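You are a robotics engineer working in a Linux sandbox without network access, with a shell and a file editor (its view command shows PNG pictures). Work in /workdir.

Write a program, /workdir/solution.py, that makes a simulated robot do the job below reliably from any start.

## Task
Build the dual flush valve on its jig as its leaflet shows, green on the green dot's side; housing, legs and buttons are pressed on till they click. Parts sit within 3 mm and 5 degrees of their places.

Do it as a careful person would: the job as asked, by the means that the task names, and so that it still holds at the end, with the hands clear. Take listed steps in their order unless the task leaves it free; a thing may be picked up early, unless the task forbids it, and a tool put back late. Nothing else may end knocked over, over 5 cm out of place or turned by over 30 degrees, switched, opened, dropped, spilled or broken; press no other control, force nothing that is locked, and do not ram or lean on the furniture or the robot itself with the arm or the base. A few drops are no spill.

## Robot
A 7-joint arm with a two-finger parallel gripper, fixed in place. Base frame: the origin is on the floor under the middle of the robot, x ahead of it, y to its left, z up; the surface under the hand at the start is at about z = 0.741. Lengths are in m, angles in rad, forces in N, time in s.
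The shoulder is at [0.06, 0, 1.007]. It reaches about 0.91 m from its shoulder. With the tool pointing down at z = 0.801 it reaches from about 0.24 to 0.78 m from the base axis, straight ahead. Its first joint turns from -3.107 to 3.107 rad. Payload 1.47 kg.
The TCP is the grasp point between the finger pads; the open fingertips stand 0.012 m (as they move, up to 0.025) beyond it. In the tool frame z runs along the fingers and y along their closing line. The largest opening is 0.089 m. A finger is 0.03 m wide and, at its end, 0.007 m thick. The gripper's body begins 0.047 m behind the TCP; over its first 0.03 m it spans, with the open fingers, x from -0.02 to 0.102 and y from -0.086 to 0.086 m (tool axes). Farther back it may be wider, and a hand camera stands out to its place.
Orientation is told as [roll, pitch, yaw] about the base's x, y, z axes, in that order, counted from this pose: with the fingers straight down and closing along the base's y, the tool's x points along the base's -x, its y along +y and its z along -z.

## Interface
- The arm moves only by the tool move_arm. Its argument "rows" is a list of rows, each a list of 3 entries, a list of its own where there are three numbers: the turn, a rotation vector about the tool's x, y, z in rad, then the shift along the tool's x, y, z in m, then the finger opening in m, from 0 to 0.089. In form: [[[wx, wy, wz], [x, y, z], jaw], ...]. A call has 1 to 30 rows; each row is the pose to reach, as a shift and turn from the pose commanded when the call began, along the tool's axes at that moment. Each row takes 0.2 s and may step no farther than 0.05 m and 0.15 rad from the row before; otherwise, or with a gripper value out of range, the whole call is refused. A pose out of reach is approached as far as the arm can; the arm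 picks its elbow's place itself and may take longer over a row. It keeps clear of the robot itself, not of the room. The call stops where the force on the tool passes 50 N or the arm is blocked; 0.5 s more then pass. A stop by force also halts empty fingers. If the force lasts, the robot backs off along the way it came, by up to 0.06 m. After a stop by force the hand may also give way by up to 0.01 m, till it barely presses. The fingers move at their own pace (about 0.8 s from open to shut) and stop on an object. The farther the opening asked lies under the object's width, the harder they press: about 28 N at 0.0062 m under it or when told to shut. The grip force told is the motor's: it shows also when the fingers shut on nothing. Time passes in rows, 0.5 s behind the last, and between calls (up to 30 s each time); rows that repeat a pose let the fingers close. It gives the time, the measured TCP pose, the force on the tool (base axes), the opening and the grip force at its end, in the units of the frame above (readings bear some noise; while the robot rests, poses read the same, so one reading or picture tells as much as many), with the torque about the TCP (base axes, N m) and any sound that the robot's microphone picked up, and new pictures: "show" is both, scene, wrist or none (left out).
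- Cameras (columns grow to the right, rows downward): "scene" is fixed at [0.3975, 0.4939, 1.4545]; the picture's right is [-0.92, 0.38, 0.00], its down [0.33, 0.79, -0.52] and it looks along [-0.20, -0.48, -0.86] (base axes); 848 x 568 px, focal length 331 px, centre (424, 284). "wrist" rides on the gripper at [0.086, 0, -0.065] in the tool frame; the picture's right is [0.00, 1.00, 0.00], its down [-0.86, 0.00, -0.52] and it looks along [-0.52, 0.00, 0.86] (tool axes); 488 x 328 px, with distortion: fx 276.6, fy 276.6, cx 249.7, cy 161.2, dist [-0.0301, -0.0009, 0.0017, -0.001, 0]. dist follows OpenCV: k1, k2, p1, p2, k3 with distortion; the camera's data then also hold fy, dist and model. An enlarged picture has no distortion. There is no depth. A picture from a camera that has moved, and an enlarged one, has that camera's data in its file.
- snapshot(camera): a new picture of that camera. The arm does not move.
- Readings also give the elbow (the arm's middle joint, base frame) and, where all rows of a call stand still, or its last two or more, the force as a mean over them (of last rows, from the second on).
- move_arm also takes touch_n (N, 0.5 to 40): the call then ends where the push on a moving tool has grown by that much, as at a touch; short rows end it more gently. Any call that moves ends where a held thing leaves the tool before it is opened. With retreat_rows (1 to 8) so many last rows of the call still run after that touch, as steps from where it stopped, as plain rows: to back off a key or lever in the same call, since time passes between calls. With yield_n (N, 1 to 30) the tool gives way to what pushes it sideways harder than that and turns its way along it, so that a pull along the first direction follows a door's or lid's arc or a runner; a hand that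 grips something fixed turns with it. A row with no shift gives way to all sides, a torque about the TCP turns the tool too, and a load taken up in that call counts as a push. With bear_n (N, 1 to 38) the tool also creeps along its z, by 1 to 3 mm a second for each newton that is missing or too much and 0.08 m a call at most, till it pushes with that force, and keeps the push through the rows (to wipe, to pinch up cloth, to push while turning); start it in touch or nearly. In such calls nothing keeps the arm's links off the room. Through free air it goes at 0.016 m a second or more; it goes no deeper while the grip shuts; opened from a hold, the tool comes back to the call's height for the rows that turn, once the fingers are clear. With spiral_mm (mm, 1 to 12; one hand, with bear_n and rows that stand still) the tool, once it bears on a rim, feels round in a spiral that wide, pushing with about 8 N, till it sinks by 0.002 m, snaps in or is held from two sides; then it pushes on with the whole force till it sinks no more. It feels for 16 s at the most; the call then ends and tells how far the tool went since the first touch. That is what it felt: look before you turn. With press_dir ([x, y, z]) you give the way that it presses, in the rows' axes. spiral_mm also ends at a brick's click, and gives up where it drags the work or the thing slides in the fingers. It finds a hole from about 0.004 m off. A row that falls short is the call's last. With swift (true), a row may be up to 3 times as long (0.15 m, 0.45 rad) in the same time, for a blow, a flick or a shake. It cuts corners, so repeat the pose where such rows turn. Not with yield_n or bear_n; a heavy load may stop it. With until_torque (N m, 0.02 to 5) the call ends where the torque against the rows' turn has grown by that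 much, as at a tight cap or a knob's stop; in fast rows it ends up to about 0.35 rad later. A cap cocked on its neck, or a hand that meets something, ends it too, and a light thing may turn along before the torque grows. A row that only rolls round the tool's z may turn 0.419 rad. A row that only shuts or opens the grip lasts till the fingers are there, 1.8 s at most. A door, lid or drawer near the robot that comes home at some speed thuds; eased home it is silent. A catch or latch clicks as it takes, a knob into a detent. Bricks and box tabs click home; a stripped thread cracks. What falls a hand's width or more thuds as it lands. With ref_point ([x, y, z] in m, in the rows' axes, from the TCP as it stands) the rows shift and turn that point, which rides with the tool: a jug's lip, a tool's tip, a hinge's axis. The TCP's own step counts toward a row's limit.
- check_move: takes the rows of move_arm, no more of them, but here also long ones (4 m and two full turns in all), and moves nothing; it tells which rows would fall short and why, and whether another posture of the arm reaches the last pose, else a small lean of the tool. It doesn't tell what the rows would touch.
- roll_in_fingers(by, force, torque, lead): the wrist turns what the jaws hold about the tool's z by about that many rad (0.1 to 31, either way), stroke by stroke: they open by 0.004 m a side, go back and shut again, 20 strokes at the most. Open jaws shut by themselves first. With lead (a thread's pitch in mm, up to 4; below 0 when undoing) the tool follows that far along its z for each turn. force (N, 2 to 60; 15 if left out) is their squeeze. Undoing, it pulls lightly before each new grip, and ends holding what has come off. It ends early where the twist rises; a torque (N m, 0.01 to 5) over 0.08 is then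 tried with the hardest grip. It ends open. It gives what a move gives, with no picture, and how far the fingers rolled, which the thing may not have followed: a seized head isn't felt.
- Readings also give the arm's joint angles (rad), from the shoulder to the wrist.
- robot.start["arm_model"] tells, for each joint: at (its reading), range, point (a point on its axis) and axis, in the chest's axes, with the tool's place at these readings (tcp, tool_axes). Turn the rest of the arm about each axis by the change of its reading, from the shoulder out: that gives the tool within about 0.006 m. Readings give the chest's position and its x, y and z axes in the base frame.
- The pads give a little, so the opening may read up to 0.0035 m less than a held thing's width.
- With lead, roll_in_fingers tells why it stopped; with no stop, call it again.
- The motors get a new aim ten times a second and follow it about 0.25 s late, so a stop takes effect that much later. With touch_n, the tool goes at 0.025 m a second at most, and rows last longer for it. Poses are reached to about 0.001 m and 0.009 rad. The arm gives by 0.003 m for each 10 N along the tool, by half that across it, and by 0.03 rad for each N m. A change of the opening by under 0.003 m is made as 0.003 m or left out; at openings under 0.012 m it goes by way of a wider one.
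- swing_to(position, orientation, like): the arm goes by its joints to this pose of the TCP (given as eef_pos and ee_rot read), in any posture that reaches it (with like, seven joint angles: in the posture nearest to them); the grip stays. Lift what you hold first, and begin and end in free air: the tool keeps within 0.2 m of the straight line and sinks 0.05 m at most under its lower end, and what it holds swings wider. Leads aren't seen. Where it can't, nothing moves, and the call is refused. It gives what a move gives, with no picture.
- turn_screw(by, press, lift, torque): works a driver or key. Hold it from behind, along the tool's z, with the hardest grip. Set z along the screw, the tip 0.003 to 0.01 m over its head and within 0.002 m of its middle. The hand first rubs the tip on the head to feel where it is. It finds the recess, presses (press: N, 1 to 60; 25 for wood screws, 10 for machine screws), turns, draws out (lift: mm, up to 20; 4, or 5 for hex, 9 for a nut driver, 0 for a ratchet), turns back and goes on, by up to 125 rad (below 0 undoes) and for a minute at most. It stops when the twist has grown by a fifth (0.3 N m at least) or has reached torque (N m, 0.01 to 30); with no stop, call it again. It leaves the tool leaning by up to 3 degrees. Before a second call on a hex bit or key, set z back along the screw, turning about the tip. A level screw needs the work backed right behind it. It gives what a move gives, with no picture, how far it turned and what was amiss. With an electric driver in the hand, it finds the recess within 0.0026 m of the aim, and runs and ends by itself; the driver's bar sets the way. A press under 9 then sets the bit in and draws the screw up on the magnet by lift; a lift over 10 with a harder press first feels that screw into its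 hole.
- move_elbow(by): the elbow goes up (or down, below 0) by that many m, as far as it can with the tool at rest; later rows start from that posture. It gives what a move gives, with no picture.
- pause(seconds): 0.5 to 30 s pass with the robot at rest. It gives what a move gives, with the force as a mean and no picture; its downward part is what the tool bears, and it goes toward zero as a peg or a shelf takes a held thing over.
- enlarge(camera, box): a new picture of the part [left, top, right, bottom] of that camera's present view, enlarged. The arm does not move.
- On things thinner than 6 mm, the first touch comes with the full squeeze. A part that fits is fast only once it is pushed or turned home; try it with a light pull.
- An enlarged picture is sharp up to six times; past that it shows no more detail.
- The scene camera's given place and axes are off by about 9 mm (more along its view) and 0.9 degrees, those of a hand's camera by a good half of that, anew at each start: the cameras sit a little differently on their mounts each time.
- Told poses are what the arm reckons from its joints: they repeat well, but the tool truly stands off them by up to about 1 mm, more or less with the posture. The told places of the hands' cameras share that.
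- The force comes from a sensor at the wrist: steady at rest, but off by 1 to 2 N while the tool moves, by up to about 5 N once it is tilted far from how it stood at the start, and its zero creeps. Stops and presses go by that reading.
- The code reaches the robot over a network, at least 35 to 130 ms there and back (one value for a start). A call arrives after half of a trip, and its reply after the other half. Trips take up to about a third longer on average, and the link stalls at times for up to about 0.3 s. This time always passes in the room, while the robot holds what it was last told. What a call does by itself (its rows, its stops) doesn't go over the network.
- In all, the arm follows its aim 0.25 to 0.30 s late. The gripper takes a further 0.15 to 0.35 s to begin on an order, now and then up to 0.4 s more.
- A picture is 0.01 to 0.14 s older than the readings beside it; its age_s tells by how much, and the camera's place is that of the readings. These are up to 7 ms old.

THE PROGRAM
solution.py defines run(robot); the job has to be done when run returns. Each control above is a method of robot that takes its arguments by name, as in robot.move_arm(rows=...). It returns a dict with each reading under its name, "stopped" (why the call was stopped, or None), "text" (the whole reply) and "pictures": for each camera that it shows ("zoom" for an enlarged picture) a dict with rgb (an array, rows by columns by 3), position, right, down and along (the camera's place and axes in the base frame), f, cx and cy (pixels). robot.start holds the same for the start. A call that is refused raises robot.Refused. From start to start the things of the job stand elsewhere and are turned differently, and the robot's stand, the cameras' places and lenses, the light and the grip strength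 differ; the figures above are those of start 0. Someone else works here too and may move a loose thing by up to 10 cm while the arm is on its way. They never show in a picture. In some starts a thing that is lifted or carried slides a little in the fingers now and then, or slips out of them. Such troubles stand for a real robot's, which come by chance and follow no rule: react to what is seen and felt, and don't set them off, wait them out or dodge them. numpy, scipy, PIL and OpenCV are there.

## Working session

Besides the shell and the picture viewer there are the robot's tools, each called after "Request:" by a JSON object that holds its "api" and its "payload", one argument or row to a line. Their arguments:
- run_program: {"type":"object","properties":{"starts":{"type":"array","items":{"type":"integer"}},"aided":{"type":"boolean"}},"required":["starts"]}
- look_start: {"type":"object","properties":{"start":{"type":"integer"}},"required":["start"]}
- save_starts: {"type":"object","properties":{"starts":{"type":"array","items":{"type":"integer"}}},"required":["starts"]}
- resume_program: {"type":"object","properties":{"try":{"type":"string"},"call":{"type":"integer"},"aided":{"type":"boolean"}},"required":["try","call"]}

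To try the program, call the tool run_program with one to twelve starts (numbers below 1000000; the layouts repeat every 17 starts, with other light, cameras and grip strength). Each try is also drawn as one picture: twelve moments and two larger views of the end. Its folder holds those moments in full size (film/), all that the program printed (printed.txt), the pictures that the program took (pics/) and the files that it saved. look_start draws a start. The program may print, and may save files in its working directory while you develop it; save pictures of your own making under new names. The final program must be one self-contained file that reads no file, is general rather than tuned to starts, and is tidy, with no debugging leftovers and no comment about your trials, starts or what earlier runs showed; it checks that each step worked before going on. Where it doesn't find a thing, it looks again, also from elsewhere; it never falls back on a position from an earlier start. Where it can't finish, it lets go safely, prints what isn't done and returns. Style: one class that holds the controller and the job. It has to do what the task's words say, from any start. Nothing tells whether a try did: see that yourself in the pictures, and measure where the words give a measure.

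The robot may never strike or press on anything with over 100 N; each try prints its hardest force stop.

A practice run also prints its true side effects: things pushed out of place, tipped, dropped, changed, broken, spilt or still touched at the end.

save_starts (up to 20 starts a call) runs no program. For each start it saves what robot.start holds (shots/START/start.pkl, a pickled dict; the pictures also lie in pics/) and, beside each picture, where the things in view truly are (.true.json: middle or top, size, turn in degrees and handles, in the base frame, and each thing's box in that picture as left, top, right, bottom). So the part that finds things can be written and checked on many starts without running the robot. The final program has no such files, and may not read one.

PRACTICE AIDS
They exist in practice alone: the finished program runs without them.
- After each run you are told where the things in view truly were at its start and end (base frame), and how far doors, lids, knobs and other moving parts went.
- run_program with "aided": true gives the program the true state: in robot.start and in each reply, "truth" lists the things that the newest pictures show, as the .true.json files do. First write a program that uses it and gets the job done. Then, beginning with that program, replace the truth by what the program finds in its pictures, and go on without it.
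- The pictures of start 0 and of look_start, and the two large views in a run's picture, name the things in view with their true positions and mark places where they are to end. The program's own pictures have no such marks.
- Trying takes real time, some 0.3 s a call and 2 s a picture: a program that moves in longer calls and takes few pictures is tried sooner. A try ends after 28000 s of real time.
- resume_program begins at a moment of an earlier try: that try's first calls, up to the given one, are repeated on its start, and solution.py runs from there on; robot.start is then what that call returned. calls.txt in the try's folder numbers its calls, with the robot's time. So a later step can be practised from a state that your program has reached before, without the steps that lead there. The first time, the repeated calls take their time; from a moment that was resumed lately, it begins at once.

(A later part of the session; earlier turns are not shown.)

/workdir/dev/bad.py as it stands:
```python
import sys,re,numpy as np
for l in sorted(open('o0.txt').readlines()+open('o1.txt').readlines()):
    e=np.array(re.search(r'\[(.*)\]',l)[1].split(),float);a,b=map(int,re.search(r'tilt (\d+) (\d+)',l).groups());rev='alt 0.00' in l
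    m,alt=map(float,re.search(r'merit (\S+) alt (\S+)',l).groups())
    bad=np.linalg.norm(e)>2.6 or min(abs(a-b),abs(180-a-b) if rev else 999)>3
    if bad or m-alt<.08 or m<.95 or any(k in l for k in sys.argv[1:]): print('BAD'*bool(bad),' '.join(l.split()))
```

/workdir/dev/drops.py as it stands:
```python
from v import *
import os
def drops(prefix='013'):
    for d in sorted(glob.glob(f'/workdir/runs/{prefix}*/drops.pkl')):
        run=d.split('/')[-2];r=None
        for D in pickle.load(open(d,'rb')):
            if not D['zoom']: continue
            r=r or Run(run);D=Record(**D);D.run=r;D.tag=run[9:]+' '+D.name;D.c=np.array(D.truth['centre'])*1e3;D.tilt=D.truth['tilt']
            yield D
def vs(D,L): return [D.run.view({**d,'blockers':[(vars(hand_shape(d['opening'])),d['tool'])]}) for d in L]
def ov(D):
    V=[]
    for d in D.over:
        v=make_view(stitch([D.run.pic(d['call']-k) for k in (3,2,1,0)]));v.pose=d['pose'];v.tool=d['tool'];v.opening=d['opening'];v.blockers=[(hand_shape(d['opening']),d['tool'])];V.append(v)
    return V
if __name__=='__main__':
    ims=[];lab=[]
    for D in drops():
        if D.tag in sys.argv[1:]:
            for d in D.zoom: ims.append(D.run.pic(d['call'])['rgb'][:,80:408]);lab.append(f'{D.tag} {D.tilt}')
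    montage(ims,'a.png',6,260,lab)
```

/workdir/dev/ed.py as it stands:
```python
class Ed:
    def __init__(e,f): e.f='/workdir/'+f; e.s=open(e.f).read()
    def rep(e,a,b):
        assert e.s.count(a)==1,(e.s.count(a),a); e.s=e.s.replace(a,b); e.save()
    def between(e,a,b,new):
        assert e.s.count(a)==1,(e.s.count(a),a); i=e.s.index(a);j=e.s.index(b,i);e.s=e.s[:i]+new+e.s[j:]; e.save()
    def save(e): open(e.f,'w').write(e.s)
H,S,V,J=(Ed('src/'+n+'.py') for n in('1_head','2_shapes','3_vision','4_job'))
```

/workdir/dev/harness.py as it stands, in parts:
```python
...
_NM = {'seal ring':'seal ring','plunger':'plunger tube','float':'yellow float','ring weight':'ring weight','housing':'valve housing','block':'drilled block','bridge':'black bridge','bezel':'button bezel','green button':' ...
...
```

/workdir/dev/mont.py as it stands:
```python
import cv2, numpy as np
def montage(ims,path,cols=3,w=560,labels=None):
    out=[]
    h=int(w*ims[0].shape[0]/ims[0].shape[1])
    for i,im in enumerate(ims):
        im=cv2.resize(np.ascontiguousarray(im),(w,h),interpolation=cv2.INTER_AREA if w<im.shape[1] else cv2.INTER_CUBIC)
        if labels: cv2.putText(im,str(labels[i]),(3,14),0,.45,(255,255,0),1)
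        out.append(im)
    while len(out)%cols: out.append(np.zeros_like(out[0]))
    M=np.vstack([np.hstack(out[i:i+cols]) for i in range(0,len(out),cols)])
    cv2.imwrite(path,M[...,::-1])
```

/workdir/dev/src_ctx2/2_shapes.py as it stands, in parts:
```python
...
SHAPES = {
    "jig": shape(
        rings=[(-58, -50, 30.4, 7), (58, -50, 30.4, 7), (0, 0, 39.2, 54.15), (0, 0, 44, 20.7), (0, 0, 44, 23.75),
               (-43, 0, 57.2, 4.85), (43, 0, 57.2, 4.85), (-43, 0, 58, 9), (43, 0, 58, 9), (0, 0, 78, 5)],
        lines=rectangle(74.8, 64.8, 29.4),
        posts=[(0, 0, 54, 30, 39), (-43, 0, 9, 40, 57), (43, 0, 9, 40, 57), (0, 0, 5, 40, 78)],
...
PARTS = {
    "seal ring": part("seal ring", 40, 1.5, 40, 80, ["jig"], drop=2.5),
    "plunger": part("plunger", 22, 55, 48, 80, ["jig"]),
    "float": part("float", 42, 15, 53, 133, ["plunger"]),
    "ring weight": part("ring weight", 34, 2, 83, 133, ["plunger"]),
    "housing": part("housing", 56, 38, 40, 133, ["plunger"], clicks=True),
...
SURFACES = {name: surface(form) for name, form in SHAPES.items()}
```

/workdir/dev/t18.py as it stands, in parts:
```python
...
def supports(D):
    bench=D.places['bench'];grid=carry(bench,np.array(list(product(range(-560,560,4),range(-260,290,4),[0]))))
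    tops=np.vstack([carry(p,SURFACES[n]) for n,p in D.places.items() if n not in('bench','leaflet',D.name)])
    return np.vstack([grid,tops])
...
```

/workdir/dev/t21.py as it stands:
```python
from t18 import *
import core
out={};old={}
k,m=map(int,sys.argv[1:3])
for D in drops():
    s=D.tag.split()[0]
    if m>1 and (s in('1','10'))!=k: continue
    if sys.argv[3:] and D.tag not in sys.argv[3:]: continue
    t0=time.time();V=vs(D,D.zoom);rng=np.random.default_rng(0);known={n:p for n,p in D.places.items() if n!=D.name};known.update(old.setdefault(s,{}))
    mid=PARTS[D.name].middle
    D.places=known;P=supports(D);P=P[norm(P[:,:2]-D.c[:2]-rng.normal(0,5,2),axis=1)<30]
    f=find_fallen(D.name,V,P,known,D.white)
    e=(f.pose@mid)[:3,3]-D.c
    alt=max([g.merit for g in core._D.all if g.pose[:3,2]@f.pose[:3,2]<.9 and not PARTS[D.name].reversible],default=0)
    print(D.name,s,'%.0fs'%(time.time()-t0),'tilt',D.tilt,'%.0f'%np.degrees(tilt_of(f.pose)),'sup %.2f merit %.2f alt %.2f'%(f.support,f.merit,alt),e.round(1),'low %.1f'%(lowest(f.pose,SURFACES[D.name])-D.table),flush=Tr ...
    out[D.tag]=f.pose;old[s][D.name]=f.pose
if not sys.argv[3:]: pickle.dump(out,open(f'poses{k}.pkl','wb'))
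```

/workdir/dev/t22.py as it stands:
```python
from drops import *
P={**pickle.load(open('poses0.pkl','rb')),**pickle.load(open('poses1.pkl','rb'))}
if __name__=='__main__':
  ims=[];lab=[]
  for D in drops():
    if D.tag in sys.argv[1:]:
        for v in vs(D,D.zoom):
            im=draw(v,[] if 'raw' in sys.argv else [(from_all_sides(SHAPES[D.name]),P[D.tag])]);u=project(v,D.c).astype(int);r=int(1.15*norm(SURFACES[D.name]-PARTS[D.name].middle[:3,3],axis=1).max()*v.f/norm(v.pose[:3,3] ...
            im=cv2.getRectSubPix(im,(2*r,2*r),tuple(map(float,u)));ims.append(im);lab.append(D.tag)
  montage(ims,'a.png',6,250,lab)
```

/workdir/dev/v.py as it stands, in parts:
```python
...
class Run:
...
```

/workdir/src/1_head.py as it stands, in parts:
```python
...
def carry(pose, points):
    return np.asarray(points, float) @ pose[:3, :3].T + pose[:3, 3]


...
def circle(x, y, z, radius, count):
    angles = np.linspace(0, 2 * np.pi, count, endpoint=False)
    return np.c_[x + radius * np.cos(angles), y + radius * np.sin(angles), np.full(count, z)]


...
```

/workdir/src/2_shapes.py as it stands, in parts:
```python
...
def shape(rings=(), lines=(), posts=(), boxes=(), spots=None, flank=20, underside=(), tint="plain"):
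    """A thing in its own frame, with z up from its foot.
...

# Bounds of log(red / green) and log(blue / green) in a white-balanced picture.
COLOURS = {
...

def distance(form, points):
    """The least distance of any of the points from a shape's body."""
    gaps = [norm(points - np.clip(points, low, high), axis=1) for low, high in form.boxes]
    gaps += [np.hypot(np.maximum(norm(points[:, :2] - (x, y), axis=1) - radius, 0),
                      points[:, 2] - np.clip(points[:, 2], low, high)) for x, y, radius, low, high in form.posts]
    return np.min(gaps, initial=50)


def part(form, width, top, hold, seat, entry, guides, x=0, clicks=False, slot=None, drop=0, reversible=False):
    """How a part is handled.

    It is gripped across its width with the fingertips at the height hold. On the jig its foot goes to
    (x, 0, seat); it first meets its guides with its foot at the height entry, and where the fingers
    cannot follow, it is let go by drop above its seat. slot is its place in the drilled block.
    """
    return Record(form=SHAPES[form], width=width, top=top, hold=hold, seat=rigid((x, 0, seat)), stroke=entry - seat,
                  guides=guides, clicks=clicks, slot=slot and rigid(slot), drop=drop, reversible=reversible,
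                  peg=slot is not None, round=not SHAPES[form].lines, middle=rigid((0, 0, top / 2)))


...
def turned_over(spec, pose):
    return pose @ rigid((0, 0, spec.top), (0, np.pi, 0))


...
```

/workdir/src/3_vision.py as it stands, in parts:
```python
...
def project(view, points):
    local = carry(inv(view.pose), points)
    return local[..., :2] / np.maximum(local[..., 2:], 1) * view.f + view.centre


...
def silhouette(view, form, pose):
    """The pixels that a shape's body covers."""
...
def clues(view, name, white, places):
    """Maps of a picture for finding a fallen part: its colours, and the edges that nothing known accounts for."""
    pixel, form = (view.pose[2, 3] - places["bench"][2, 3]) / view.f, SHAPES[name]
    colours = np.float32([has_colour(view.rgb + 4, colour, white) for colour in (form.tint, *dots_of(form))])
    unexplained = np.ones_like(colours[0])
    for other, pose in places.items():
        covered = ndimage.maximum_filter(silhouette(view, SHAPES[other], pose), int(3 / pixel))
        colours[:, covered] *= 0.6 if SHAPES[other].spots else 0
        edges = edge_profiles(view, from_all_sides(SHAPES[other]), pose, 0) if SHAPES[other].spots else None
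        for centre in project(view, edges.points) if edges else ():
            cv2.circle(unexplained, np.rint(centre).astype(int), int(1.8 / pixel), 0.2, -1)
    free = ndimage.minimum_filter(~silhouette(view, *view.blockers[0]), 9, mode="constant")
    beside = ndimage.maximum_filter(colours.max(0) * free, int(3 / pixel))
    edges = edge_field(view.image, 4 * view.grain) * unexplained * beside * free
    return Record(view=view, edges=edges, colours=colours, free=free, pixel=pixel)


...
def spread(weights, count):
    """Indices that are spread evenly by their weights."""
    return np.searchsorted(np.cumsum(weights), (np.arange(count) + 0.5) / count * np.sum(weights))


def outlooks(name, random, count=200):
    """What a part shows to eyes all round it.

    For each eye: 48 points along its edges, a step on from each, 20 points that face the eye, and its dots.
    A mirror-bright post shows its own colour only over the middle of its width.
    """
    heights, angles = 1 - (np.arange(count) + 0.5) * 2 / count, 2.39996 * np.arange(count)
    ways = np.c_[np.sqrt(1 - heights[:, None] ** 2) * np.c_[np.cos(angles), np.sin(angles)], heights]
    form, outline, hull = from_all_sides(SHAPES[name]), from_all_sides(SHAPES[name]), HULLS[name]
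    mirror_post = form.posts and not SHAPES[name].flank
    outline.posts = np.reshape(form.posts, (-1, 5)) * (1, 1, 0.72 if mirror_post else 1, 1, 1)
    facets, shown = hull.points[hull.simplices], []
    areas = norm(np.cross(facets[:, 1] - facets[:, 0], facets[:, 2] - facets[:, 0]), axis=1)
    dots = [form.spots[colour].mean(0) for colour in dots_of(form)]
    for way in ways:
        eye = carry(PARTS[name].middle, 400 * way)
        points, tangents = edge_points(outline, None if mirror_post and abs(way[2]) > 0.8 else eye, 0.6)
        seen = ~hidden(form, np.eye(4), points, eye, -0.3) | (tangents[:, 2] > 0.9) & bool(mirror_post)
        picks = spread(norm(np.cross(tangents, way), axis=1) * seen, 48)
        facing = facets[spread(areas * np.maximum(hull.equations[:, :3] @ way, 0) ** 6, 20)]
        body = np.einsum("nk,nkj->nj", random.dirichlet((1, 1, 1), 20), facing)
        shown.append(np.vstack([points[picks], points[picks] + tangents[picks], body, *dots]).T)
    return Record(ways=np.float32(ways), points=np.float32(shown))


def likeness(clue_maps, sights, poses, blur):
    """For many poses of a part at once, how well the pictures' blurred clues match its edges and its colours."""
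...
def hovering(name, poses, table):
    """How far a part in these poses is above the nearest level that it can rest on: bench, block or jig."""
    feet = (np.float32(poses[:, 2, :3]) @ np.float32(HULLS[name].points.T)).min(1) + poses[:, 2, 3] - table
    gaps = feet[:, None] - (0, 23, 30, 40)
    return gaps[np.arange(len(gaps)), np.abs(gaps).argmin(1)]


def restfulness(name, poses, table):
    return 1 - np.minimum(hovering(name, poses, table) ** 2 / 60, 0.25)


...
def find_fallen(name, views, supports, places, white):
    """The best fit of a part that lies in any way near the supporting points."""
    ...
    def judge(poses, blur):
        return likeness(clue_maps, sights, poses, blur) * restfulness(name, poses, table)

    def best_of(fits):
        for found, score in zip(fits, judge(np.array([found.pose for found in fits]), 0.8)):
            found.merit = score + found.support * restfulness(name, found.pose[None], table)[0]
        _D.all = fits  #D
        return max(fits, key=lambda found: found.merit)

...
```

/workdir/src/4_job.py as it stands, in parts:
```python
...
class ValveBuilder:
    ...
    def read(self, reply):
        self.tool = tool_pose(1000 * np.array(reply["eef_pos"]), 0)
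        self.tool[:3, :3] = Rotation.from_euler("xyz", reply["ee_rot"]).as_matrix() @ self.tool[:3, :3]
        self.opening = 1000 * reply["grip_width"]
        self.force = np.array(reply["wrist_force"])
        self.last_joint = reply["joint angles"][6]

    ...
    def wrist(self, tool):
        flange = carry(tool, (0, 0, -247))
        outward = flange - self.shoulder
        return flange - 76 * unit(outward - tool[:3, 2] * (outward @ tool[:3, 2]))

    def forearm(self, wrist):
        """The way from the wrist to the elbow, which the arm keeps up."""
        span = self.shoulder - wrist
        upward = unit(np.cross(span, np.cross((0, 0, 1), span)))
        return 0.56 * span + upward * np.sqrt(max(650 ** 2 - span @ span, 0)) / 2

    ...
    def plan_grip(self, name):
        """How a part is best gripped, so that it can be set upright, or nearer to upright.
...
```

```bash
cd /workdir/dev; python3 - <<'E'
from ed import *
V.rep('''        picks = spread(norm(np.cross(tangents, way), axis=1) * seen, 48)
''','''        if form.boxes and not SHAPES[name].flank:
            face = hull.equations[np.argmax(hull.equations[:, :3] @ way)]
            seen = seen * (0.1 + (points @ face[:3] + face[3] > -1))
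        picks = spread(norm(np.cross(tangents, way), axis=1) * seen, 48)
''')
V.rep('''    A mirror-bright post shows its own colour only over the middle of its width.''','''    A mirror-bright part stands out from its surroundings only where it faces the eye.''')
V.rep('''found.support * restfulness(name, found.pose[None], table)[0]
''','''found.support * restfulness(name, found.pose[None], table)[0]
            found.merit += 0.05 * found.pose[2, 2]
''')
E
export OMP_NUM_THREADS=1 OPENBLAS_NUM_THREADS=1; (python3 t21.py 0 2 > o0.txt &  python3 t21.py 1 2 > o1.txt; wait); python3 bad.py bezel | grep -E "BAD|bezel"
cat > t24.py <<'E'
from t18 import *
from t22 import P as PP
k,m=map(int,sys.argv[1:3]);old={}
for i,D in enumerate(drops()):
    s=D.tag.split()[0];known={n:p for n,p in D.places.items() if n!=D.name};known.update(old.setdefault(s,{}));old[s][D.name]=PP[D.tag]
    if i%m!=k or sys.argv[3:] and D.tag not in sys.argv[3:]: continue
    t0=time.time();V=ov(D);D.places=known;P=supports(D);o=[]
    for t in range(3):
        f=find_fallen(D.name,V,P,known,D.white);c=(f.pose@PARTS[D.name].middle)[:3,3];e=norm(c-D.c);o.append('%.2f/%.2f e%.0f %s'%(f.support,f.merit,e,carry(inv(known['jig']),c).round() if e>20 else ''))
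        if e<20: break
        P=P[norm(P[:,:2]-c[:2],axis=1)>35]
    print(D.name,s,'%.0fs'%(time.time()-t0),'OK' if len(o)==1 else 'BAD',*o,flush=True)
E
(python3 t24.py 0 2 > o0.txt &  python3 t24.py 1 2 > o1.txt; wait); cat o0.txt o1.txt | sort | grep BAD;  cat o0.txt o1.txt | sort | grep OK | sed 's/ [0-9]*s OK//' | tr '\n' '|'
```

```text
 bezel 1 3s tilt 180 180 sup 0.73 merit 1.16 alt 0.83 [-0.1 -0.4 0.3] low 0.6
 bezel 10 4s tilt 0 0 sup 0.70 merit 1.25 alt 1.14 [-0.1 -0.9 0.2] low -0.4
 bezel 11 4s tilt 90 90 sup 0.59 merit 1.01 alt 0.93 [-0.9 -0.4 -0.5] low 0.2
BAD second leg 1 3s tilt 72 92 sup 0.67 merit 0.94 alt 0.89 [-18.8 -44.1 -36.5] low 0.2
blue button 10 7s BAD 0.56/0.77 e307 [-14. -86.  12.] 0.68/0.86 e179 [137. -82.  11.] 0.97/1.11 e250 [ 34. -56.  10.]
blue button 11 7s BAD 0.70/0.78 e328 [288. 168.  16.] 0.59/0.69 e206 [ 374. -256.   11.] 0.52/0.71 e3 
bridge 2 7s BAD 0.80/1.00 e382 [ 504. -237.   55.] 0.71/1.02 e2 
first leg 10 6s BAD 0.64/0.86 e254 [ 183. -142.   56.] 0.73/0.83 e2 
green button 1 7s BAD 0.60/0.84 e86 [  90. -103.   14.] 0.53/0.73 e71 [ 76. -83.  13.] 0.48/0.62 e4 
green button 10 7s BAD 0.55/0.81 e315 [ 19. -81.  14.] 0.82/0.89 e339 [ -8. -61.  15.] 0.62/0.79 e294 [ 37. -57.  12.]
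green button 7 5s BAD 0.40/0.55 e340 [-120. -258.   13.] 0.46/0.61 e6 
second leg 1 5s BAD 0.77/1.05 e61 [121. -50.   9.] 0.63/0.78 e6 
bezel 1 0.81/1.11 e1 |bezel 10 0.67/1.13 e2 |bezel 11 0.64/0.99 e3 |blue button 1 0.70/0.94 e1 |blue button 7 0.59/0.85 e4 |blue rod 1 0.76/1.12 e0 |blue rod 10 0.85/1.23 e2 |blue rod 11 0.73/1.10 e2 |blue rod 2 0.64/1.01 e1 |blue rod 5 0.84/1.24 e2 |blue rod 7 0.84/1.22 e2 |bridge 1 0.80/1.06 e0 |bridge 10 0.77/1.19 e2 |bridge 11 0.75/0.97 e1 |bridge 5 0.76/1.03 e1 |bridge 7 0.78/0.96 e2 |first leg 1 0.80/1.02 e1 |first leg 11 0.76/1.09 e2 |first leg 2 0.73/0.99 e2 |first leg 5 0.73/1.05 e1 |float 1 0.66/1.03 e2 |float 10 0.71/1.15 e1 |float 2 0.69/1.15 e1 |green button 11 0.66/1.04 e1 |green rod 1 0.85/1.27 e0 |green rod 10 0.80/1.00 e1 |green rod 11 0.88/1.27 e3 |green rod 2 0.71/1.05 e2 |green rod 5 0.87/1.28 e1 |green rod 7 0.76/1.13 e1 |housing 1 0.66/0.95 e1 |housing 11 0.82/1.18 e2 |housing 2 0.71/0.91 e3 |plunger 1 0.76/1.14 e1 |plunger 10 0.65/1.01 e1 |plunger 11 0.83/1.15 e2 |plunger 2 0.69/1.09 e2 |ring weight 1 0.70/0.99 e1 |ring weight 10 0.62/1.10 e2 |ring weight 11 0.72/1.16 e1 |ring weight 2 0.66/1.11 e2 |seal ring 1 0.90/1.38 e0 |seal ring 10 0.88/1.35 e1 |seal ring 11 0.87/1.33 e2 |seal ring 2 0.77/1.13 e2 |second leg 10 0.75/1.06 e2 |second leg 11 0.74/1.03 e2 |second leg 2 0.69/1.01 e1 |second leg 5 0.75/0.99 e0 |
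```

```bash
cd /workdir/dev; python3 - <<'E'
from ed import *
S.between('def distance(','def part(','''def distances(form, points):
    """How far each point is from a shape's body."""
    gaps = [norm(points - np.clip(points, low, high), axis=1) for low, high in form.boxes]
    gaps += [np.hypot(np.maximum(norm(points[:, :2] - (x, y), axis=1) - radius, 0),
                      points[:, 2] - np.clip(points[:, 2], low, high)) for x, y, radius, low, high in form.posts]
    return np.min(gaps, axis=0)


def distance(form, points):
    return distances(form, points).min(initial=50)


''')
V.rep('''        colours[:, covered] *= 0.6 if SHAPES[other].spots else 0
''','''        colours[:, covered] *= {"jig": 0.6, "block": 1, "bench": 0, "leaflet": 0}.get(other, 0.3)
''')
V.rep('''        return likeness(clue_maps, sights, poses, blur) * restfulness(name, poses, table)
''','''        room = np.min([distances(form, carry(inv(at), poses[:, :3] @ spec.middle[:, 3])) for form, at in others], 0)
        return (likeness(clue_maps, sights, poses, blur) * restfulness(name, poses, table)
                - 0.3 * (room < 0.35 * min(spec.width, spec.top)))
''')
V.rep('''            found.merit = score + found.support * restfulness(name, found.pose[None], table)[0]
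            found.merit += 0.05 * found.pose[2, 2]
''','''            outline = found.support * np.sqrt(found.share) * restfulness(name, found.pose[None], table)[0]
            found.merit = 1.5 * score + outline + 0.05 * found.pose[2, 2] * (not spec.round)
''')
E
export OMP_NUM_THREADS=1 OPENBLAS_NUM_THREADS=1; (python3 t21.py 0 2 > o0.txt &  python3 t21.py 1 2 > o1.txt; wait); python3 bad.py
(python3 t24.py 0 2 > o0.txt &  python3 t24.py 1 2 > o1.txt; wait); cat o0.txt o1.txt | sort | grep -E "BAD|button"
```

```text
 first leg 10 3s tilt 98 98 sup 0.71 merit 0.94 alt 0.71 [ 0.2 -0.8 1.3] low 36.6
BAD green button 1 3s tilt 90 101 sup 0.38 merit 0.61 alt 0.45 [-4.2 -0.1 25. ] low 22.9
 green button 7 3s tilt 90 89 sup 0.58 merit 0.93 alt 0.59 [-0.8 0.9 -0.5] low 0.1
 housing 1 5s tilt 90 89 sup 0.55 merit 1.10 alt 1.06 [-0.1 -0.1 0.9] low 0.5
BAD second leg 1 3s tilt 72 91 sup 0.46 merit 0.62 alt 0.55 [ -7.8 -35.5 -36.4] low 0.4
blue button 1 3s OK 0.71/1.03 e1 
blue button 10 5s BAD 0.47/0.63 e248 [ 40. -59.  37.] 0.61/0.87 e2 
blue button 11 2s OK 0.54/0.80 e3 
blue button 7 2s OK 0.58/0.83 e7 
green button 1 8s BAD 0.60/0.90 e86 [  92. -103.   16.] 0.49/0.81 e61 [ 91. -78.  13.] 0.49/0.71 e303 [ -85. -256.   16.]
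green button 10 8s BAD 0.51/0.87 e333 [ -1. -66.  38.] 0.48/0.73 e295 [ 37. -58.  45.] 0.68/0.78 e234 [ 390. -254.   15.]
green button 11 3s OK 0.66/1.16 e1 
green button 7 5s BAD 0.46/0.67 e320 [ -95. -256.   35.] 0.45/0.65 e7 
second leg 1 6s BAD 0.78/1.11 e61 [121. -50.   9.] 0.74/0.88 e3 
```

```bash
cd /workdir/dev; cat > t25.py <<'E'
from t18 import *
from t22 import P as PP
old={};ims=[]
for i,D in enumerate(drops()):
    s=D.tag.split()[0];known={n:p for n,p in D.places.items() if n!=D.name};known.update(old.setdefault(s,{}));old[s][D.name]=PP[D.tag]
    if D.tag not in sys.argv[1:]: continue
    v=ov(D)[1];m=clues(v,D.name,D.white,known);u=project(v,D.c)
    for im in (v.rgb,255*np.dstack([np.abs(m.edges),m.colours[0]*.6,m.colours[-1]])):
        im=np.clip(im,0,255).astype(np.uint8).copy();cv2.circle(im,tuple(np.rint(u).astype(int)),40,(255,0,255),1);ims.append(im)
montage(ims,'a.png',2,720)
E
python3 t25.py '1 green button' '7 green button' '10 green button'
```

```text
(no output)
```

View /workdir/dev/a.png

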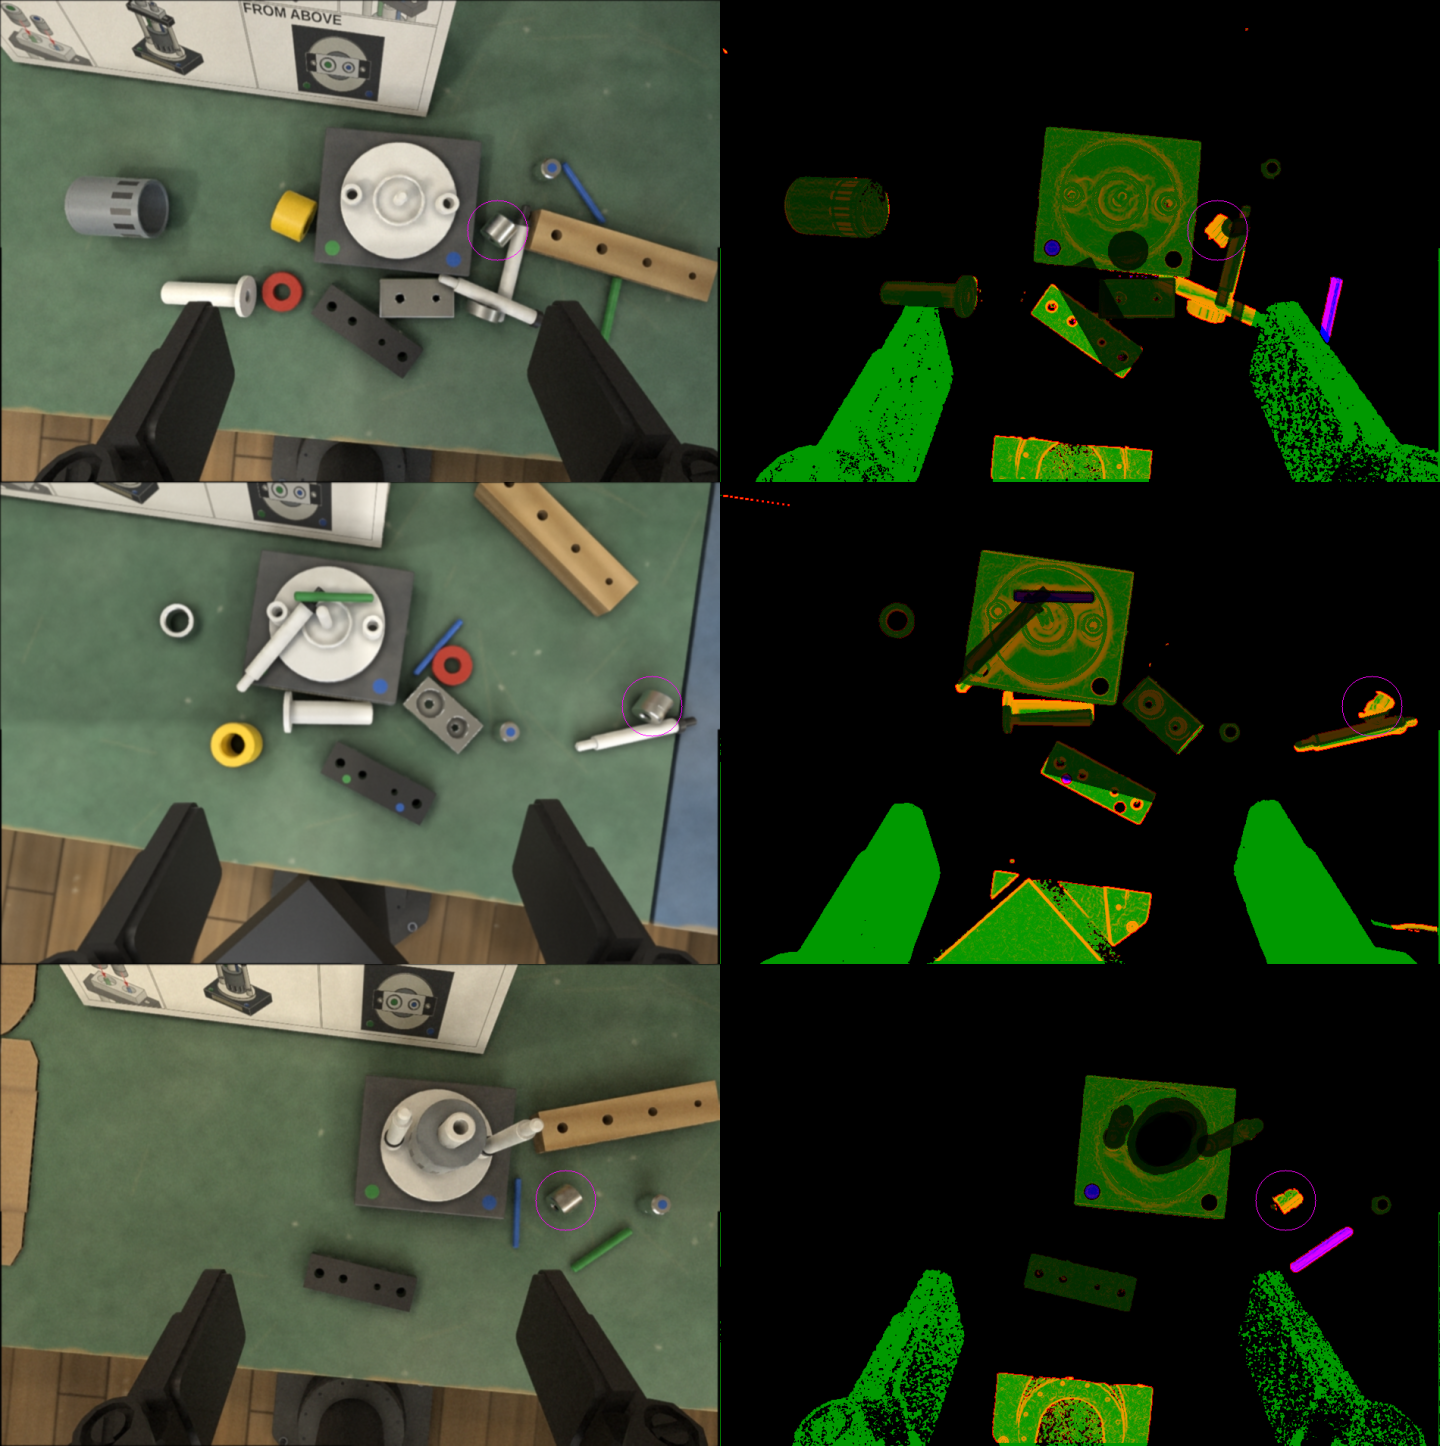

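```bash
cd /workdir/dev; python3 - <<'E'
from ed import *
V.rep('''    unexplained = np.ones_like(colours[0])
''','''    colours[:, silhouette(view, BEFORE_BENCH, places["bench"])] = 0
    unexplained = np.ones_like(colours[0])
''')
S.rep('''# Bounds of log''','''BEFORE_BENCH = shape(boxes=[((x, -700, 0), (x + 200, -262, 1)) for x in range(-600, 600, 200)])

# Bounds of log''')
V.rep('(0, 23, 30, 40)\n','(0, 23, 30, 40, 105, 161, 174)\n');V.rep('bench, block or jig','bench, block, jig or valve')
E
sed -n 1,30p t9.py; cat > t26.py <<'E'
from t18 import *
from t22 import P as PP
import core
def builder(D):
    r=D.run;st=dict(r.calls[0][2]);st['pictures']={'wrist':{**st['pictures']['wrist'],'rgb':cv2.imdecode(st['pictures']['wrist']['rgb'],1)}}
    b=ValveBuilder(Record(start=st));b.places=dict(D.places);b.table=D.table;b.mounted=D.mounted;b.places[D.name]=PP[D.tag];return b
if __name__=='__main__':
  for D in drops():
    if sys.argv[1:] and D.tag not in sys.argv[1:]: continue
    b=builder(D);t0=time.time();spec=PARTS[D.name]
    if spec.reversible and b.places[D.name][2,2]<0: b.places[D.name]=turned_over(spec,b.places[D.name])
    near=min((distance(SHAPES[n],carry(inv(p)@b.places[D.name],SURFACES[D.name])),n) for n,p in b.places.items() if n!=D.name)
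    try: g=b.plan_grip(D.name);o=' '.join('%.1f'%x for x in (g.cost,*g.info))
    except Setback as e: o='FAIL'
    if D.tilt>5 or o=='FAIL': print(D.name,D.tag.split()[0],D.tilt,'%.0fs'%(time.time()-t0),'r%.0f'%norm((D.c-b.shoulder)[:2]),'%.0f %s'%near,o,flush=True)
E
python3 t26.py | sort
```

```text
# offline planner test on true layouts
import core
from core import *
from data import *
import sys,time,os
def world(s):
    if not os.path.exists(f'/workdir/dev/w{s}.pkl'):
        L,T=load(s);pickle.dump((L[0][1],T),open(f'/workdir/dev/w{s}.pkl','wb'))
    st,T=pickle.load(open(f'/workdir/dev/w{s}.pkl','rb'));b=ValveBuilder(Record(start=st))
    for n,tn in core._NM.items():
        t=T[tn];b.places[n]=upright(np.r_[t['centre'][:2],t['foot_top_z'][0]]*1000,np.radians(t['yaw']))
    b.places['bench']=b.places['jig'];b.table=b.places['jig'][2,3]
    for n,sp in PARTS.items():
        if sp.slot is not None: b.places[n]=b.places['block']@sp.slot
    return b
core.LOG=lambda *a: a[0]=="   route" and a[4]<0 and print(*a)
if __name__=='__main__':
  for s in map(int,sys.argv[1:]) if sys.argv[1:] else range(17):
    b=world(s);o=[];t0=time.time();jig=b.places['jig']
    b.tool=tool_pose(carry(jig,(0,0,250)),yaw_of(jig));b.last_joint=0
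    for n,sp in PARTS.items():
        try:
            g=b.plan_grip(n);b.jaw=b.opening=g.opening
            c=b.route(b.tool,g.above)
            b.held=Record(name=n,pose=inv(g.tool)@g.turned);b.places.pop(n);b.tool=raised(g.tool,g.lift);b.jaw=b.opening=sp.width
            seat=b.plan_seat(n);t=jig@seat@inv(b.held.pose);b.travel=lambda *G:[b.route(x,y) for x,y in zip((b.tool,*G),G)];b.carry_to(raised(t,sp.stroke+30))
            gap=b.clearance(raised(t,6),sp.width+8,b.obstacles());ok=b.strain(t)+b.strain(raised(t,sp.stroke+30))<1
            if g.info[0] or g.info[2]<9 or abs(g.info[3])>.1 or gap<1 or not ok: o.append(f'{n}: p{g.info[0]:.2f} w{g.info[1]:.1f} gap{g.info[2]:.0f} k{g.info[3]:.1f} o{g.info[4]} a{g.info[5]:.0f} sg{gap:.0f}'+' UNREACH'*(not ok))
            b.tool=raised(t,sp.top-sp.hold+10)
        except Setback as e: o.append(f'{n}: !!{e} {carry(inv(jig),b.places.get(n,b.tool)[:3,3]).round()}')
bezel 1 180 0s r517 6 jig FAIL
bezel 11 90 0s r403 50 bench 70.8 0.0 0.8 50.0 0.0 14.0 0.0 1.0 0.0
blue button 1 90 1s r549 13 jig 65.7 -0.6 -1.8 1.4 0.0 14.0 0.0 0.0 1.0
blue button 10 90 0s r540 0 block 50.8 1.0 -2.4 1.8 0.0 14.0 0.0 0.0 0.6
blue button 11 90 1s r440 50 bench 71.7 0.0 -0.0 50.0 0.0 14.0 0.0 1.0 0.0
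blue rod 1 90 1s r657 8 block 52.4 -0.8 0.7 7.4 0.0 14.0 0.0 0.0 0.9
blue rod 10 90 1s r476 14 jig 30.1 -0.9 2.6 23.0 0.0 14.0 0.0 0.0 0.7
blue rod 11 90 1s r581 6 block 33.5 -0.8 -1.5 7.9 0.0 14.0 0.0 0.0 0.8
blue rod 2 90 0s r696 1 bench 24.6 -0.8 -1.4 14.9 0.0 14.0 0.0 0.0 0.8
blue rod 5 90 1s r565 33 block 47.0 1.0 -0.5 1.8 0.0 14.0 0.0 0.0 0.6
blue rod 7 90 1s r614 3 block FAIL
bridge 1 163 0s r497 2 jig 98.2 1.0 0.4 7.8 0.0 14.0 0.0 1.0 0.4
bridge 11 180 0s r579 0 bench FAIL
bridge 2 90 1s r590 10 block FAIL
bridge 5 180 0s r403 50 bench 91.2 1.0 1.8 15.5 0.0 14.0 0.0 1.0 0.6
bridge 7 180 0s r481 50 bench 90.9 1.0 1.3 15.6 0.0 14.0 0.0 1.0 0.6
first leg 10 98 0s r480 0 jig 32.3 1.0 2.1 7.2 0.0 14.0 0.0 0.0 0.7
first leg 11 91 0s r759 0 blue button 22.4 1.0 -2.2 12.3 0.0 14.0 0.0 0.0 0.6
first leg 2 91 2s r431 0 blue button 48.1 -0.9 -2.6 5.5 0.0 14.0 0.0 0.0 0.8
first leg 5 91 0s r529 16 jig 21.3 1.0 1.6 13.0 0.0 14.0 0.0 0.0 0.6
float 1 90 2s r600 7 housing 80.6 0.0 -1.5 4.5 0.0 14.0 0.0 1.0 0.0
float 2 23 3s r512 10 jig 16.2 0.1 -0.0 12.0 0.0 14.0 0.0 0.0 0.3
green button 1 90 1s r595 10 jig 87.2 0.3 0.9 9.4 0.0 14.0 0.0 1.0 0.3
green button 10 90 0s r496 50 bench 22.5 1.0 -0.1 13.6 0.0 14.0 0.0 0.0 0.6
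green button 7 90 0s r599 35 block 52.2 1.0 -0.5 1.3 0.0 14.0 0.0 0.0 0.6
green rod 1 90 1s r541 7 block 58.7 1.0 0.1 1.6 0.0 14.0 0.0 0.0 0.6
green rod 10 68 5s r507 2 jig 56.4 1.0 -1.5 2.4 0.0 6.0 0.0 0.0 1.0
green rod 11 90 0s r714 50 bench 23.4 1.0 -2.1 15.0 0.0 14.0 0.0 0.0 0.6
green rod 2 103 3s r543 0 green button 39.9 -0.9 2.0 11.5 0.0 14.0 0.0 0.0 0.9
green rod 5 90 1s r621 2 block 55.8 1.0 -2.6 4.7 0.0 6.0 0.0 0.0 0.8
green rod 7 90 1s r608 0 block 45.6 1.0 -2.7 12.1 0.0 14.0 0.0 0.0 0.7
housing 1 90 0s r651 50 bench 29.6 1.0 1.1 20.8 0.0 14.0 0.0 0.0 0.6
housing 2 90 0s r521 50 bench 20.8 1.0 1.4 20.3 0.0 14.0 0.0 0.0 0.6
plunger 1 97 0s r545 39 housing 27.4 -0.8 -1.9 11.6 0.0 14.0 0.0 0.0 0.9
plunger 10 97 6s r394 0 bridge FAIL
plunger 11 97 0s r611 32 float 45.0 -0.8 -2.4 13.1 0.0 14.0 0.0 0.0 1.0
plunger 2 97 0s r789 6 leaflet 93.6 0.1 0.9 11.1 0.0 14.0 0.0 1.0 0.5
ring weight 1 180 0s r564 2 jig 1.7 0.0 0.2 14.3 0.0 14.0 0.0 0.0 0.0
ring weight 11 180 4s r506 8 jig 14.5 0.0 -0.1 5.2 0.0 14.0 0.0 0.0 0.0
ring weight 2 180 0s r463 31 green button 0.7 0.0 1.0 15.9 0.0 14.0 0.0 0.0 0.0
seal ring 2 141 0s r452 9 bezel 20.8 -0.4 0.1 5.4 0.0 14.0 0.0 0.0 0.2
second leg 1 72 1s r610 1 block FAIL
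second leg 10 91 0s r470 4 green button 40.3 -1.0 -0.7 14.6 0.0 14.0 0.0 0.0 0.6
second leg 11 91 0s r760 16 blue button 21.7 1.0 -2.1 12.5 0.0 14.0 0.0 0.0 0.6
second leg 2 91 0s r586 22 block 38.1 1.0 -0.8 9.1 0.0 14.0 0.0 0.0 0.6
second leg 5 91 1s r556 6 bezel FAIL
```

```bash
cd /workdir/dev; cat > t27.py <<'E'
from v import *
for d in sorted(sum((glob.glob(f'/workdir/runs/{a}*') for a in sys.argv[1:]),[])):
    r=Run(d.split('/')[-1]);st=r.calls[0][2];sh=1000*(np.array(st['chest position'])+st['arm_model']['point'][0])
    R=[c[2] for c in r.calls if c[0]=='move_arm'];Q=np.array([x['joint angles'] for x in R]);b=ValveBuilder.__new__(ValveBuilder);b.shoulder=sh;E=[];b.clicked=False
    for x in R:
        b.read(x);w=b.wrist(b.tool);E.append(norm(w+b.forearm(w)-1000*np.array(x['elbow'])))
    print(d[-11:],'min',Q.min(0).round(1),'max',Q.max(0).round(1),'elbow err',np.percentile(E,[50,90,100]).round(),'q3',Q[::len(Q)//8,2].round(1))
print(np.array(st['arm_model']['range']).ravel())
E
python3 t27.py 012 013 | tr -s ' '
```

```text
/012_start0 min [-2. -1.5 0. 1.1 -0.4 0.5 -2.8] max [1.1 0.4 2.7 2.7 1.4 1.6 2.6] elbow err [106. 211. 268.] q3 [0. 2.2 2. 2.1 2. 1.9 1.7 2.3]
012_start12 min [-0.9 -0.7 -0. 0.9 -0.9 0.4 -2.6] max [0.7 1.2 2.1 2.7 0.7 1.5 2.4] elbow err [ 65. 116. 184.] q3 [-0. 0.8 0.9 1.5 0.8 0.6 1. 0.9 1.2]
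012_start13 min [ 0.1 -0.3 -0.2 0.7 -0.7 0.6 -2. ] max [1.2 1.2 0.9 2.3 0.2 1.7 2.4] elbow err [ 40. 60. 104.] q3 [ 0. 0.2 0.6 0.5 0.5 -0. 0. 0. 0.3]
012_start16 min [-0.7 -0.7 0. 1.3 -1.3 0.4 -2.2] max [1. 1.3 1.7 2.8 0.8 1.5 2.6] elbow err [ 90. 234. 308.] q3 [0. 1.1 1.6 1.5 0.7 0.9 0.6 1.2 1.3]
/012_start4 min [ 0.2 -1. -0.6 1.5 -0.3 0.4 -1.8] max [1.6 0.7 0.5 2.8 0.3 1.5 2.4] elbow err [15. 42. 86.] q3 [ 0. 0.3 0.1 -0.1 -0.1 -0.2 -0.2 0.5 -0.2]
/012_start9 min [-0.3 -0.7 -0.2 1.3 -0.6 0.3 -2.4] max [1. 0.8 1. 2.8 0.7 1.7 2.4] elbow err [ 12. 47. 156.] q3 [ 0. 0.5 0.7 0.5 0.3 0.3 -0.1 -0.1 -0.1]
/013_start1 min [-0. -0.8 -0.8 0.8 -0.6 0.3 -2.4] max [1.4 1.2 0.9 2.7 0.6 1.7 2.3] elbow err [ 42. 63. 217.] q3 [-0.8 0.2 0.4 0.8 0.6 0.4 0.2 0.6 0.5]
013_start10 min [-1.6 -0.9 -0.8 1.4 -1. 0.4 -2.4] max [1.4 1. 2.5 2.9 0.9 1.7 2.8] elbow err [ 69. 128. 223.] q3 [-0.8 0.3 1.2 0.7 1.4 0.4 0.8 0.3 0.2]
013_start11 min [-1.4 -1.6 -2.2 0.7 -1.7 0.3 -2.5] max [3.1 1.3 2.4 2.8 1.2 2. 2.5] elbow err [ 95. 287. 419.] q3 [-1. 1.1 1.6 0.7 0.8 -0.1 -0.9 -2. ]
/013_start2 min [ 0.1 -1.4 -2. 0.7 -1.5 0.3 -2.4] max [2.9 1.2 0.7 2.9 0.8 2.1 2.5] elbow err [ 27. 81. 355.] q3 [-0.6 -0.2 -0.5 -0.9 0.4 -0.3 -0.3 -0. -0.5]
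/013_start5 min [-0.1 -1.2 -2.4 1.1 -1.1 0.3 -2.6] max [3.1 0.9 1.1 2.9 0.9 1.5 2.5] elbow err [ 65. 143. 240.] q3 [ 0.1 0.5 0.3 0.7 0.7 -0.3 -0.6 -2.4]
/013_start7 min [ 0.1 -0.7 -0.7 0.8 -0.4 0.3 -2.5] max [1.3 1.1 0.6 2.8 0.5 1.6 2.3] elbow err [ 16. 50. 125.] q3 [-0.6 0.1 -0.1 -0.1 0.5 -0.1 0.2 -0.3 -0.1]
[-3.05 3.05 -2.02 2.06 -3.05 3.05 -0.05 3.16 -3.05 3.05 -1.66 3.11 -3.05 3.05]
```

```bash
cd /workdir/dev; cat sm.py; python3 - <<'E'
import glob,re,collections
R=collections.defaultdict(list)
for f in sorted(glob.glob('/workdir/runs/012*/log.txt')):
    L=open(f).read().splitlines()
    for i,l in enumerate(L):
        if (' == ' in l or 'END' in l):
            k=i-1-('UNVER' in L[i-1]);m=re.search(r'measure (.*?) s(\S+) v(\S+) d\((\S+) (\S+)',L[k])
            if m: R[m[1]].append(f'{m[2]}/{m[3]}({m[4]},{m[5]})')
for k,v in R.items(): print(k,*v)
E
```

```text
# compact summary of anything unusual in runs
import sys,glob,re,os
for d in sorted(sum((glob.glob(f'/workdir/runs/{a}*') for a in sys.argv[1:]),[])):
    out=[];cur='';low=0;pf=None
    def add(n,t): out.append(f'{n}:{t}')
    for l in open(d+'/log.txt').read().splitlines():
        w=l.split()
        if not w: continue
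        if not w[0].isdigit():
            if 'Error' in l: out.append(l[:120])
            continue
        n=w[0];t=' '.join(w[1:])
        if w[1]=='==' or w[1]=='END':
            if low>1: add(n,f'{cur} {low} hops')
            low=0
            if w[1]=='==': cur=' '.join(w[2:-1])
            else: add(n,t)
        elif w[1]=='lowered': low+=1
        elif w[1]=='pressed': pf=re.findall(r'\[([^\]]*)\]',t)[1].split()
        elif w[1] in('SETBACK','UNVERIFIED','STOP','NOTE') and 'changed by' not in t and 'left the tool' not in t: add(n,t.replace('SETBACK the','!')[:80]+(' '+cur)*(w[1]!='SETBACK'))
        elif w[1]=='SOUND' and w[3] not in('None','snap'): add(n,' '.join(w[3:]))
        elif w[1] in('measure','in'):
            s=float(re.search(r' s(\d\.\d+)',t)[1]);D=[float(x) for x in re.search(r'd\(([^)]*)\)',t)[1].replace('|',' ').split()];T=re.search(r'T\((\S+) (\S+) (\S+)',t)
            if s<.6 or w[1]=='in' and (abs(D[2])>1.2 or abs(D[4])>25) or T and max(abs(float(x)) for x in T.groups())>2.2: add(n,(t+' '+cur*(w[1]=='in')).replace('measure','m').replace(' tilt 0',''))
        elif w[1]=='route' and float(w[5])<-.1: add(n,t)
    print(os.path.basename(d),' | '.join(out));
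seal ring 0.85/0.88(0.50,0.37) 0.87/0.88(-0.34,0.67) 0.79/0.89(-0.26,-0.16) 0.81/0.88(0.21,-0.19) 0.85/0.88(-0.06,-0.10)
plunger 0.73/1.00(-0.10,-0.52) 0.79/1.00(0.05,0.19) 0.74/1.00(-0.61,0.08) 0.80/1.00(0.13,-0.34) 0.51/1.00(-2.60,0.46) 0.79/1.00(0.63,-0.29)
float 0.95/0.74(-0.27,-0.56) 0.94/0.70(-0.39,-0.03) 0.90/0.67(-0.88,-0.24) 0.91/0.67(0.90,-0.20) 0.39/0.67(1.29,0.70) 0.92/0.68(0.80,-0.45)
ring weight 0.87/0.63(0.64,0.33) 0.86/0.64(-0.46,0.85) 0.85/0.65(-0.89,0.55) 0.89/0.66(-0.27,-0.06) 0.49/0.67(3.68,-0.45) 0.86/0.64(0.62,-0.80)
housing 0.80/0.62(0.13,-0.24) 0.87/0.63(0.22,0.08) 0.78/0.68(-0.22,0.42) 0.87/0.58(-0.01,0.04) 0.79/0.58(-0.13,-0.13)
first leg 0.86/0.68(0.27,0.01) 0.89/0.70(0.13,0.23) 0.79/0.74(0.29,-0.46) 0.87/0.68(0.69,0.25) 0.79/0.72(0.49,0.25) 0.85/0.67(0.32,-0.11)
second leg 0.88/0.69(-0.29,0.26) 0.90/0.70(-0.43,-0.26) 0.79/0.71(-0.26,0.10) 0.89/0.68(-0.41,-0.08) 0.81/0.73(-0.04,-0.08) 0.86/0.69(-0.22,0.10)
bridge 0.91/0.75(0.38,-0.11) 0.85/0.89(-0.19,0.83) 0.81/0.90(1.10,0.73) 0.92/0.88(0.12,-0.54) 0.85/0.88(-0.06,-0.31) 0.91/0.86(0.48,0.49)
green rod 0.88/0.42(2.42,-0.71) 0.86/0.42(0.85,-0.12) 0.75/0.42(1.18,1.56) 0.82/0.42(0.43,-0.57) 0.86/0.42(1.12,-0.63) 0.33/0.42(0.48,0.62)
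blue rod 0.87/0.43(0.46,0.76) 0.88/0.43(-1.39,0.26) 0.79/0.43(0.38,1.28) 0.82/0.43(-0.76,-0.65) 0.86/0.43(0.74,-0.58) 0.22/0.43(-1.61,0.24)
bezel 0.84/0.88(1.31,-0.04) 0.82/0.87(-0.98,0.68) 0.78/0.87(1.30,0.58) 0.87/0.84(0.71,-0.45) 0.79/0.86(0.61,0.72)
green button 0.90/0.47(2.28,-0.01) 0.94/0.51(1.76,1.51) 0.88/0.54(0.70,1.29) 0.91/0.47(0.32,-0.10)
blue button 0.96/0.26(-0.38,0.87) 0.96/0.33(2.46,-0.40)
```

```bash
cd /workdir/dev; cat > t28.py <<'E'
from v import *
import core
for d in sorted(sum((glob.glob(f'/workdir/runs/{a}*') for a in sys.argv[1:]),[])):
    r=Run(d.split('/')[-1]);L=[l.split() for l in open(d+'/log.txt')];cur={};grip={};c=None
    for w in L:
        if len(w)>2 and w[1]=='==': c=' '.join(w[2:-1]);cur[int(w[0])]=c
        if len(w)>2 and w[1]=='gripped': grip.setdefault(core._NM[c],int(w[0]))
    last={};o=[];c=None
    for n,(k,kw,rep) in enumerate(r.calls):
        c=cur.get(n-1,c)
        for t in rep.get('truth',[]):
            if t['name']=='bridge leg' or n>=grip.get(t['name'],9999): continue
            p=np.array(t['centre'])*1e3
            if t['name'] in last and norm(p-last[t['name']][1])>6: o.append(f"{t['name']} {last[t['name']][0]}..{n} during {c} by {(p-last[t['name']][1]).round()}")
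            last[t['name']]=(n,p)
    print(d[-11:],o)
E
python3 t28.py 011 012 | tr -s ' '
```

```text
/011_start1 ['valve insert 3..3 during None by [ 40. -38. 0.]', 'valve insert 3..4 during None by [-40. 38. 0.]', 'valve insert 4..4 during None by [ 40. -38. 0.]', 'valve insert 4..193 during bridge by [-40. 38. 0.]']
/011_start2 []
/011_start3 []
/011_start5 []
/011_start6 ['flow meter 5..5 during None by [ 3. -55. 0.]', 'flow meter 5..6 during None by [-3. 55. 0.]', 'flow meter 6..6 during None by [ 3. -55. 0.]', 'flow meter 6..249 during blue rod by [-3. 55. 0.]']
/011_start8 []
/012_start0 []
012_start12 []
012_start13 []
012_start16 ['flow meter 175..175 during bridge by [ 36. -41. 0.]', 'flow meter 175..176 during bridge by [-36. 41. 0.]', 'flow meter 176..176 during bridge by [ 36. -41. 0.]', 'flow meter 176..177 during bridge by [-36. 41. 0.]', 'flow meter 177..177 during bridge by [ 36. -41. 0.]', 'flow meter 177..178 during bridge by [-36. 41. 0.]', 'flow meter 178..178 during bridge by [ 36. -41. 0.]', 'flow meter 178..179 during bridge by [-36. 41. 0.]', 'flow meter 179..179 during bridge by [ 36. -41. 0.]', 'flow meter 179..180 during bridge by [-36. 41. 0.]', 'flow meter 180..180 during bridge by [ 36. -41. 0.]', 'flow meter 180..242 during green button by [-36. 41. 0.]', 'valve insert 242..242 during green button by [ 36. -41. 0.]', 'valve insert 242..243 during green button by [-36. 41. 0.]', 'valve insert 243..243 during green button by [ 36. -41. 0.]', 'valve insert 243..244 during green button by [-36. 41. 0.]', 'valve insert 244..244 during green button by [ 36. -41. 0.]', 'valve insert 244..245 during green button by [-36. 41. 0.]', 'valve insert 245..245 during green button by [ 36. -41. 0.]', 'valve insert 245..246 during green button by [-36.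 41. 0.]', 'valve insert 246..246 during green button by [ 36. -41. 0.]', 'valve insert 246..247 during green button by [-36. 41. 0.]', 'valve insert 247..247 during green button by [ 36. -41. 0.]']
/012_start4 ['black bridge 178..179 during bridge by [ 59. -24. 0.]', 'black bridge 179..180 during bridge by [ 8. -3. 0.]', 'black bridge 180..181 during bridge by [ 6. -3. 0.]']
/012_start9 ['yellow float 63..64 during float by [-68. -51. 0.]', 'yellow float 64..65 during float by [-11. -8. 0.]']
```

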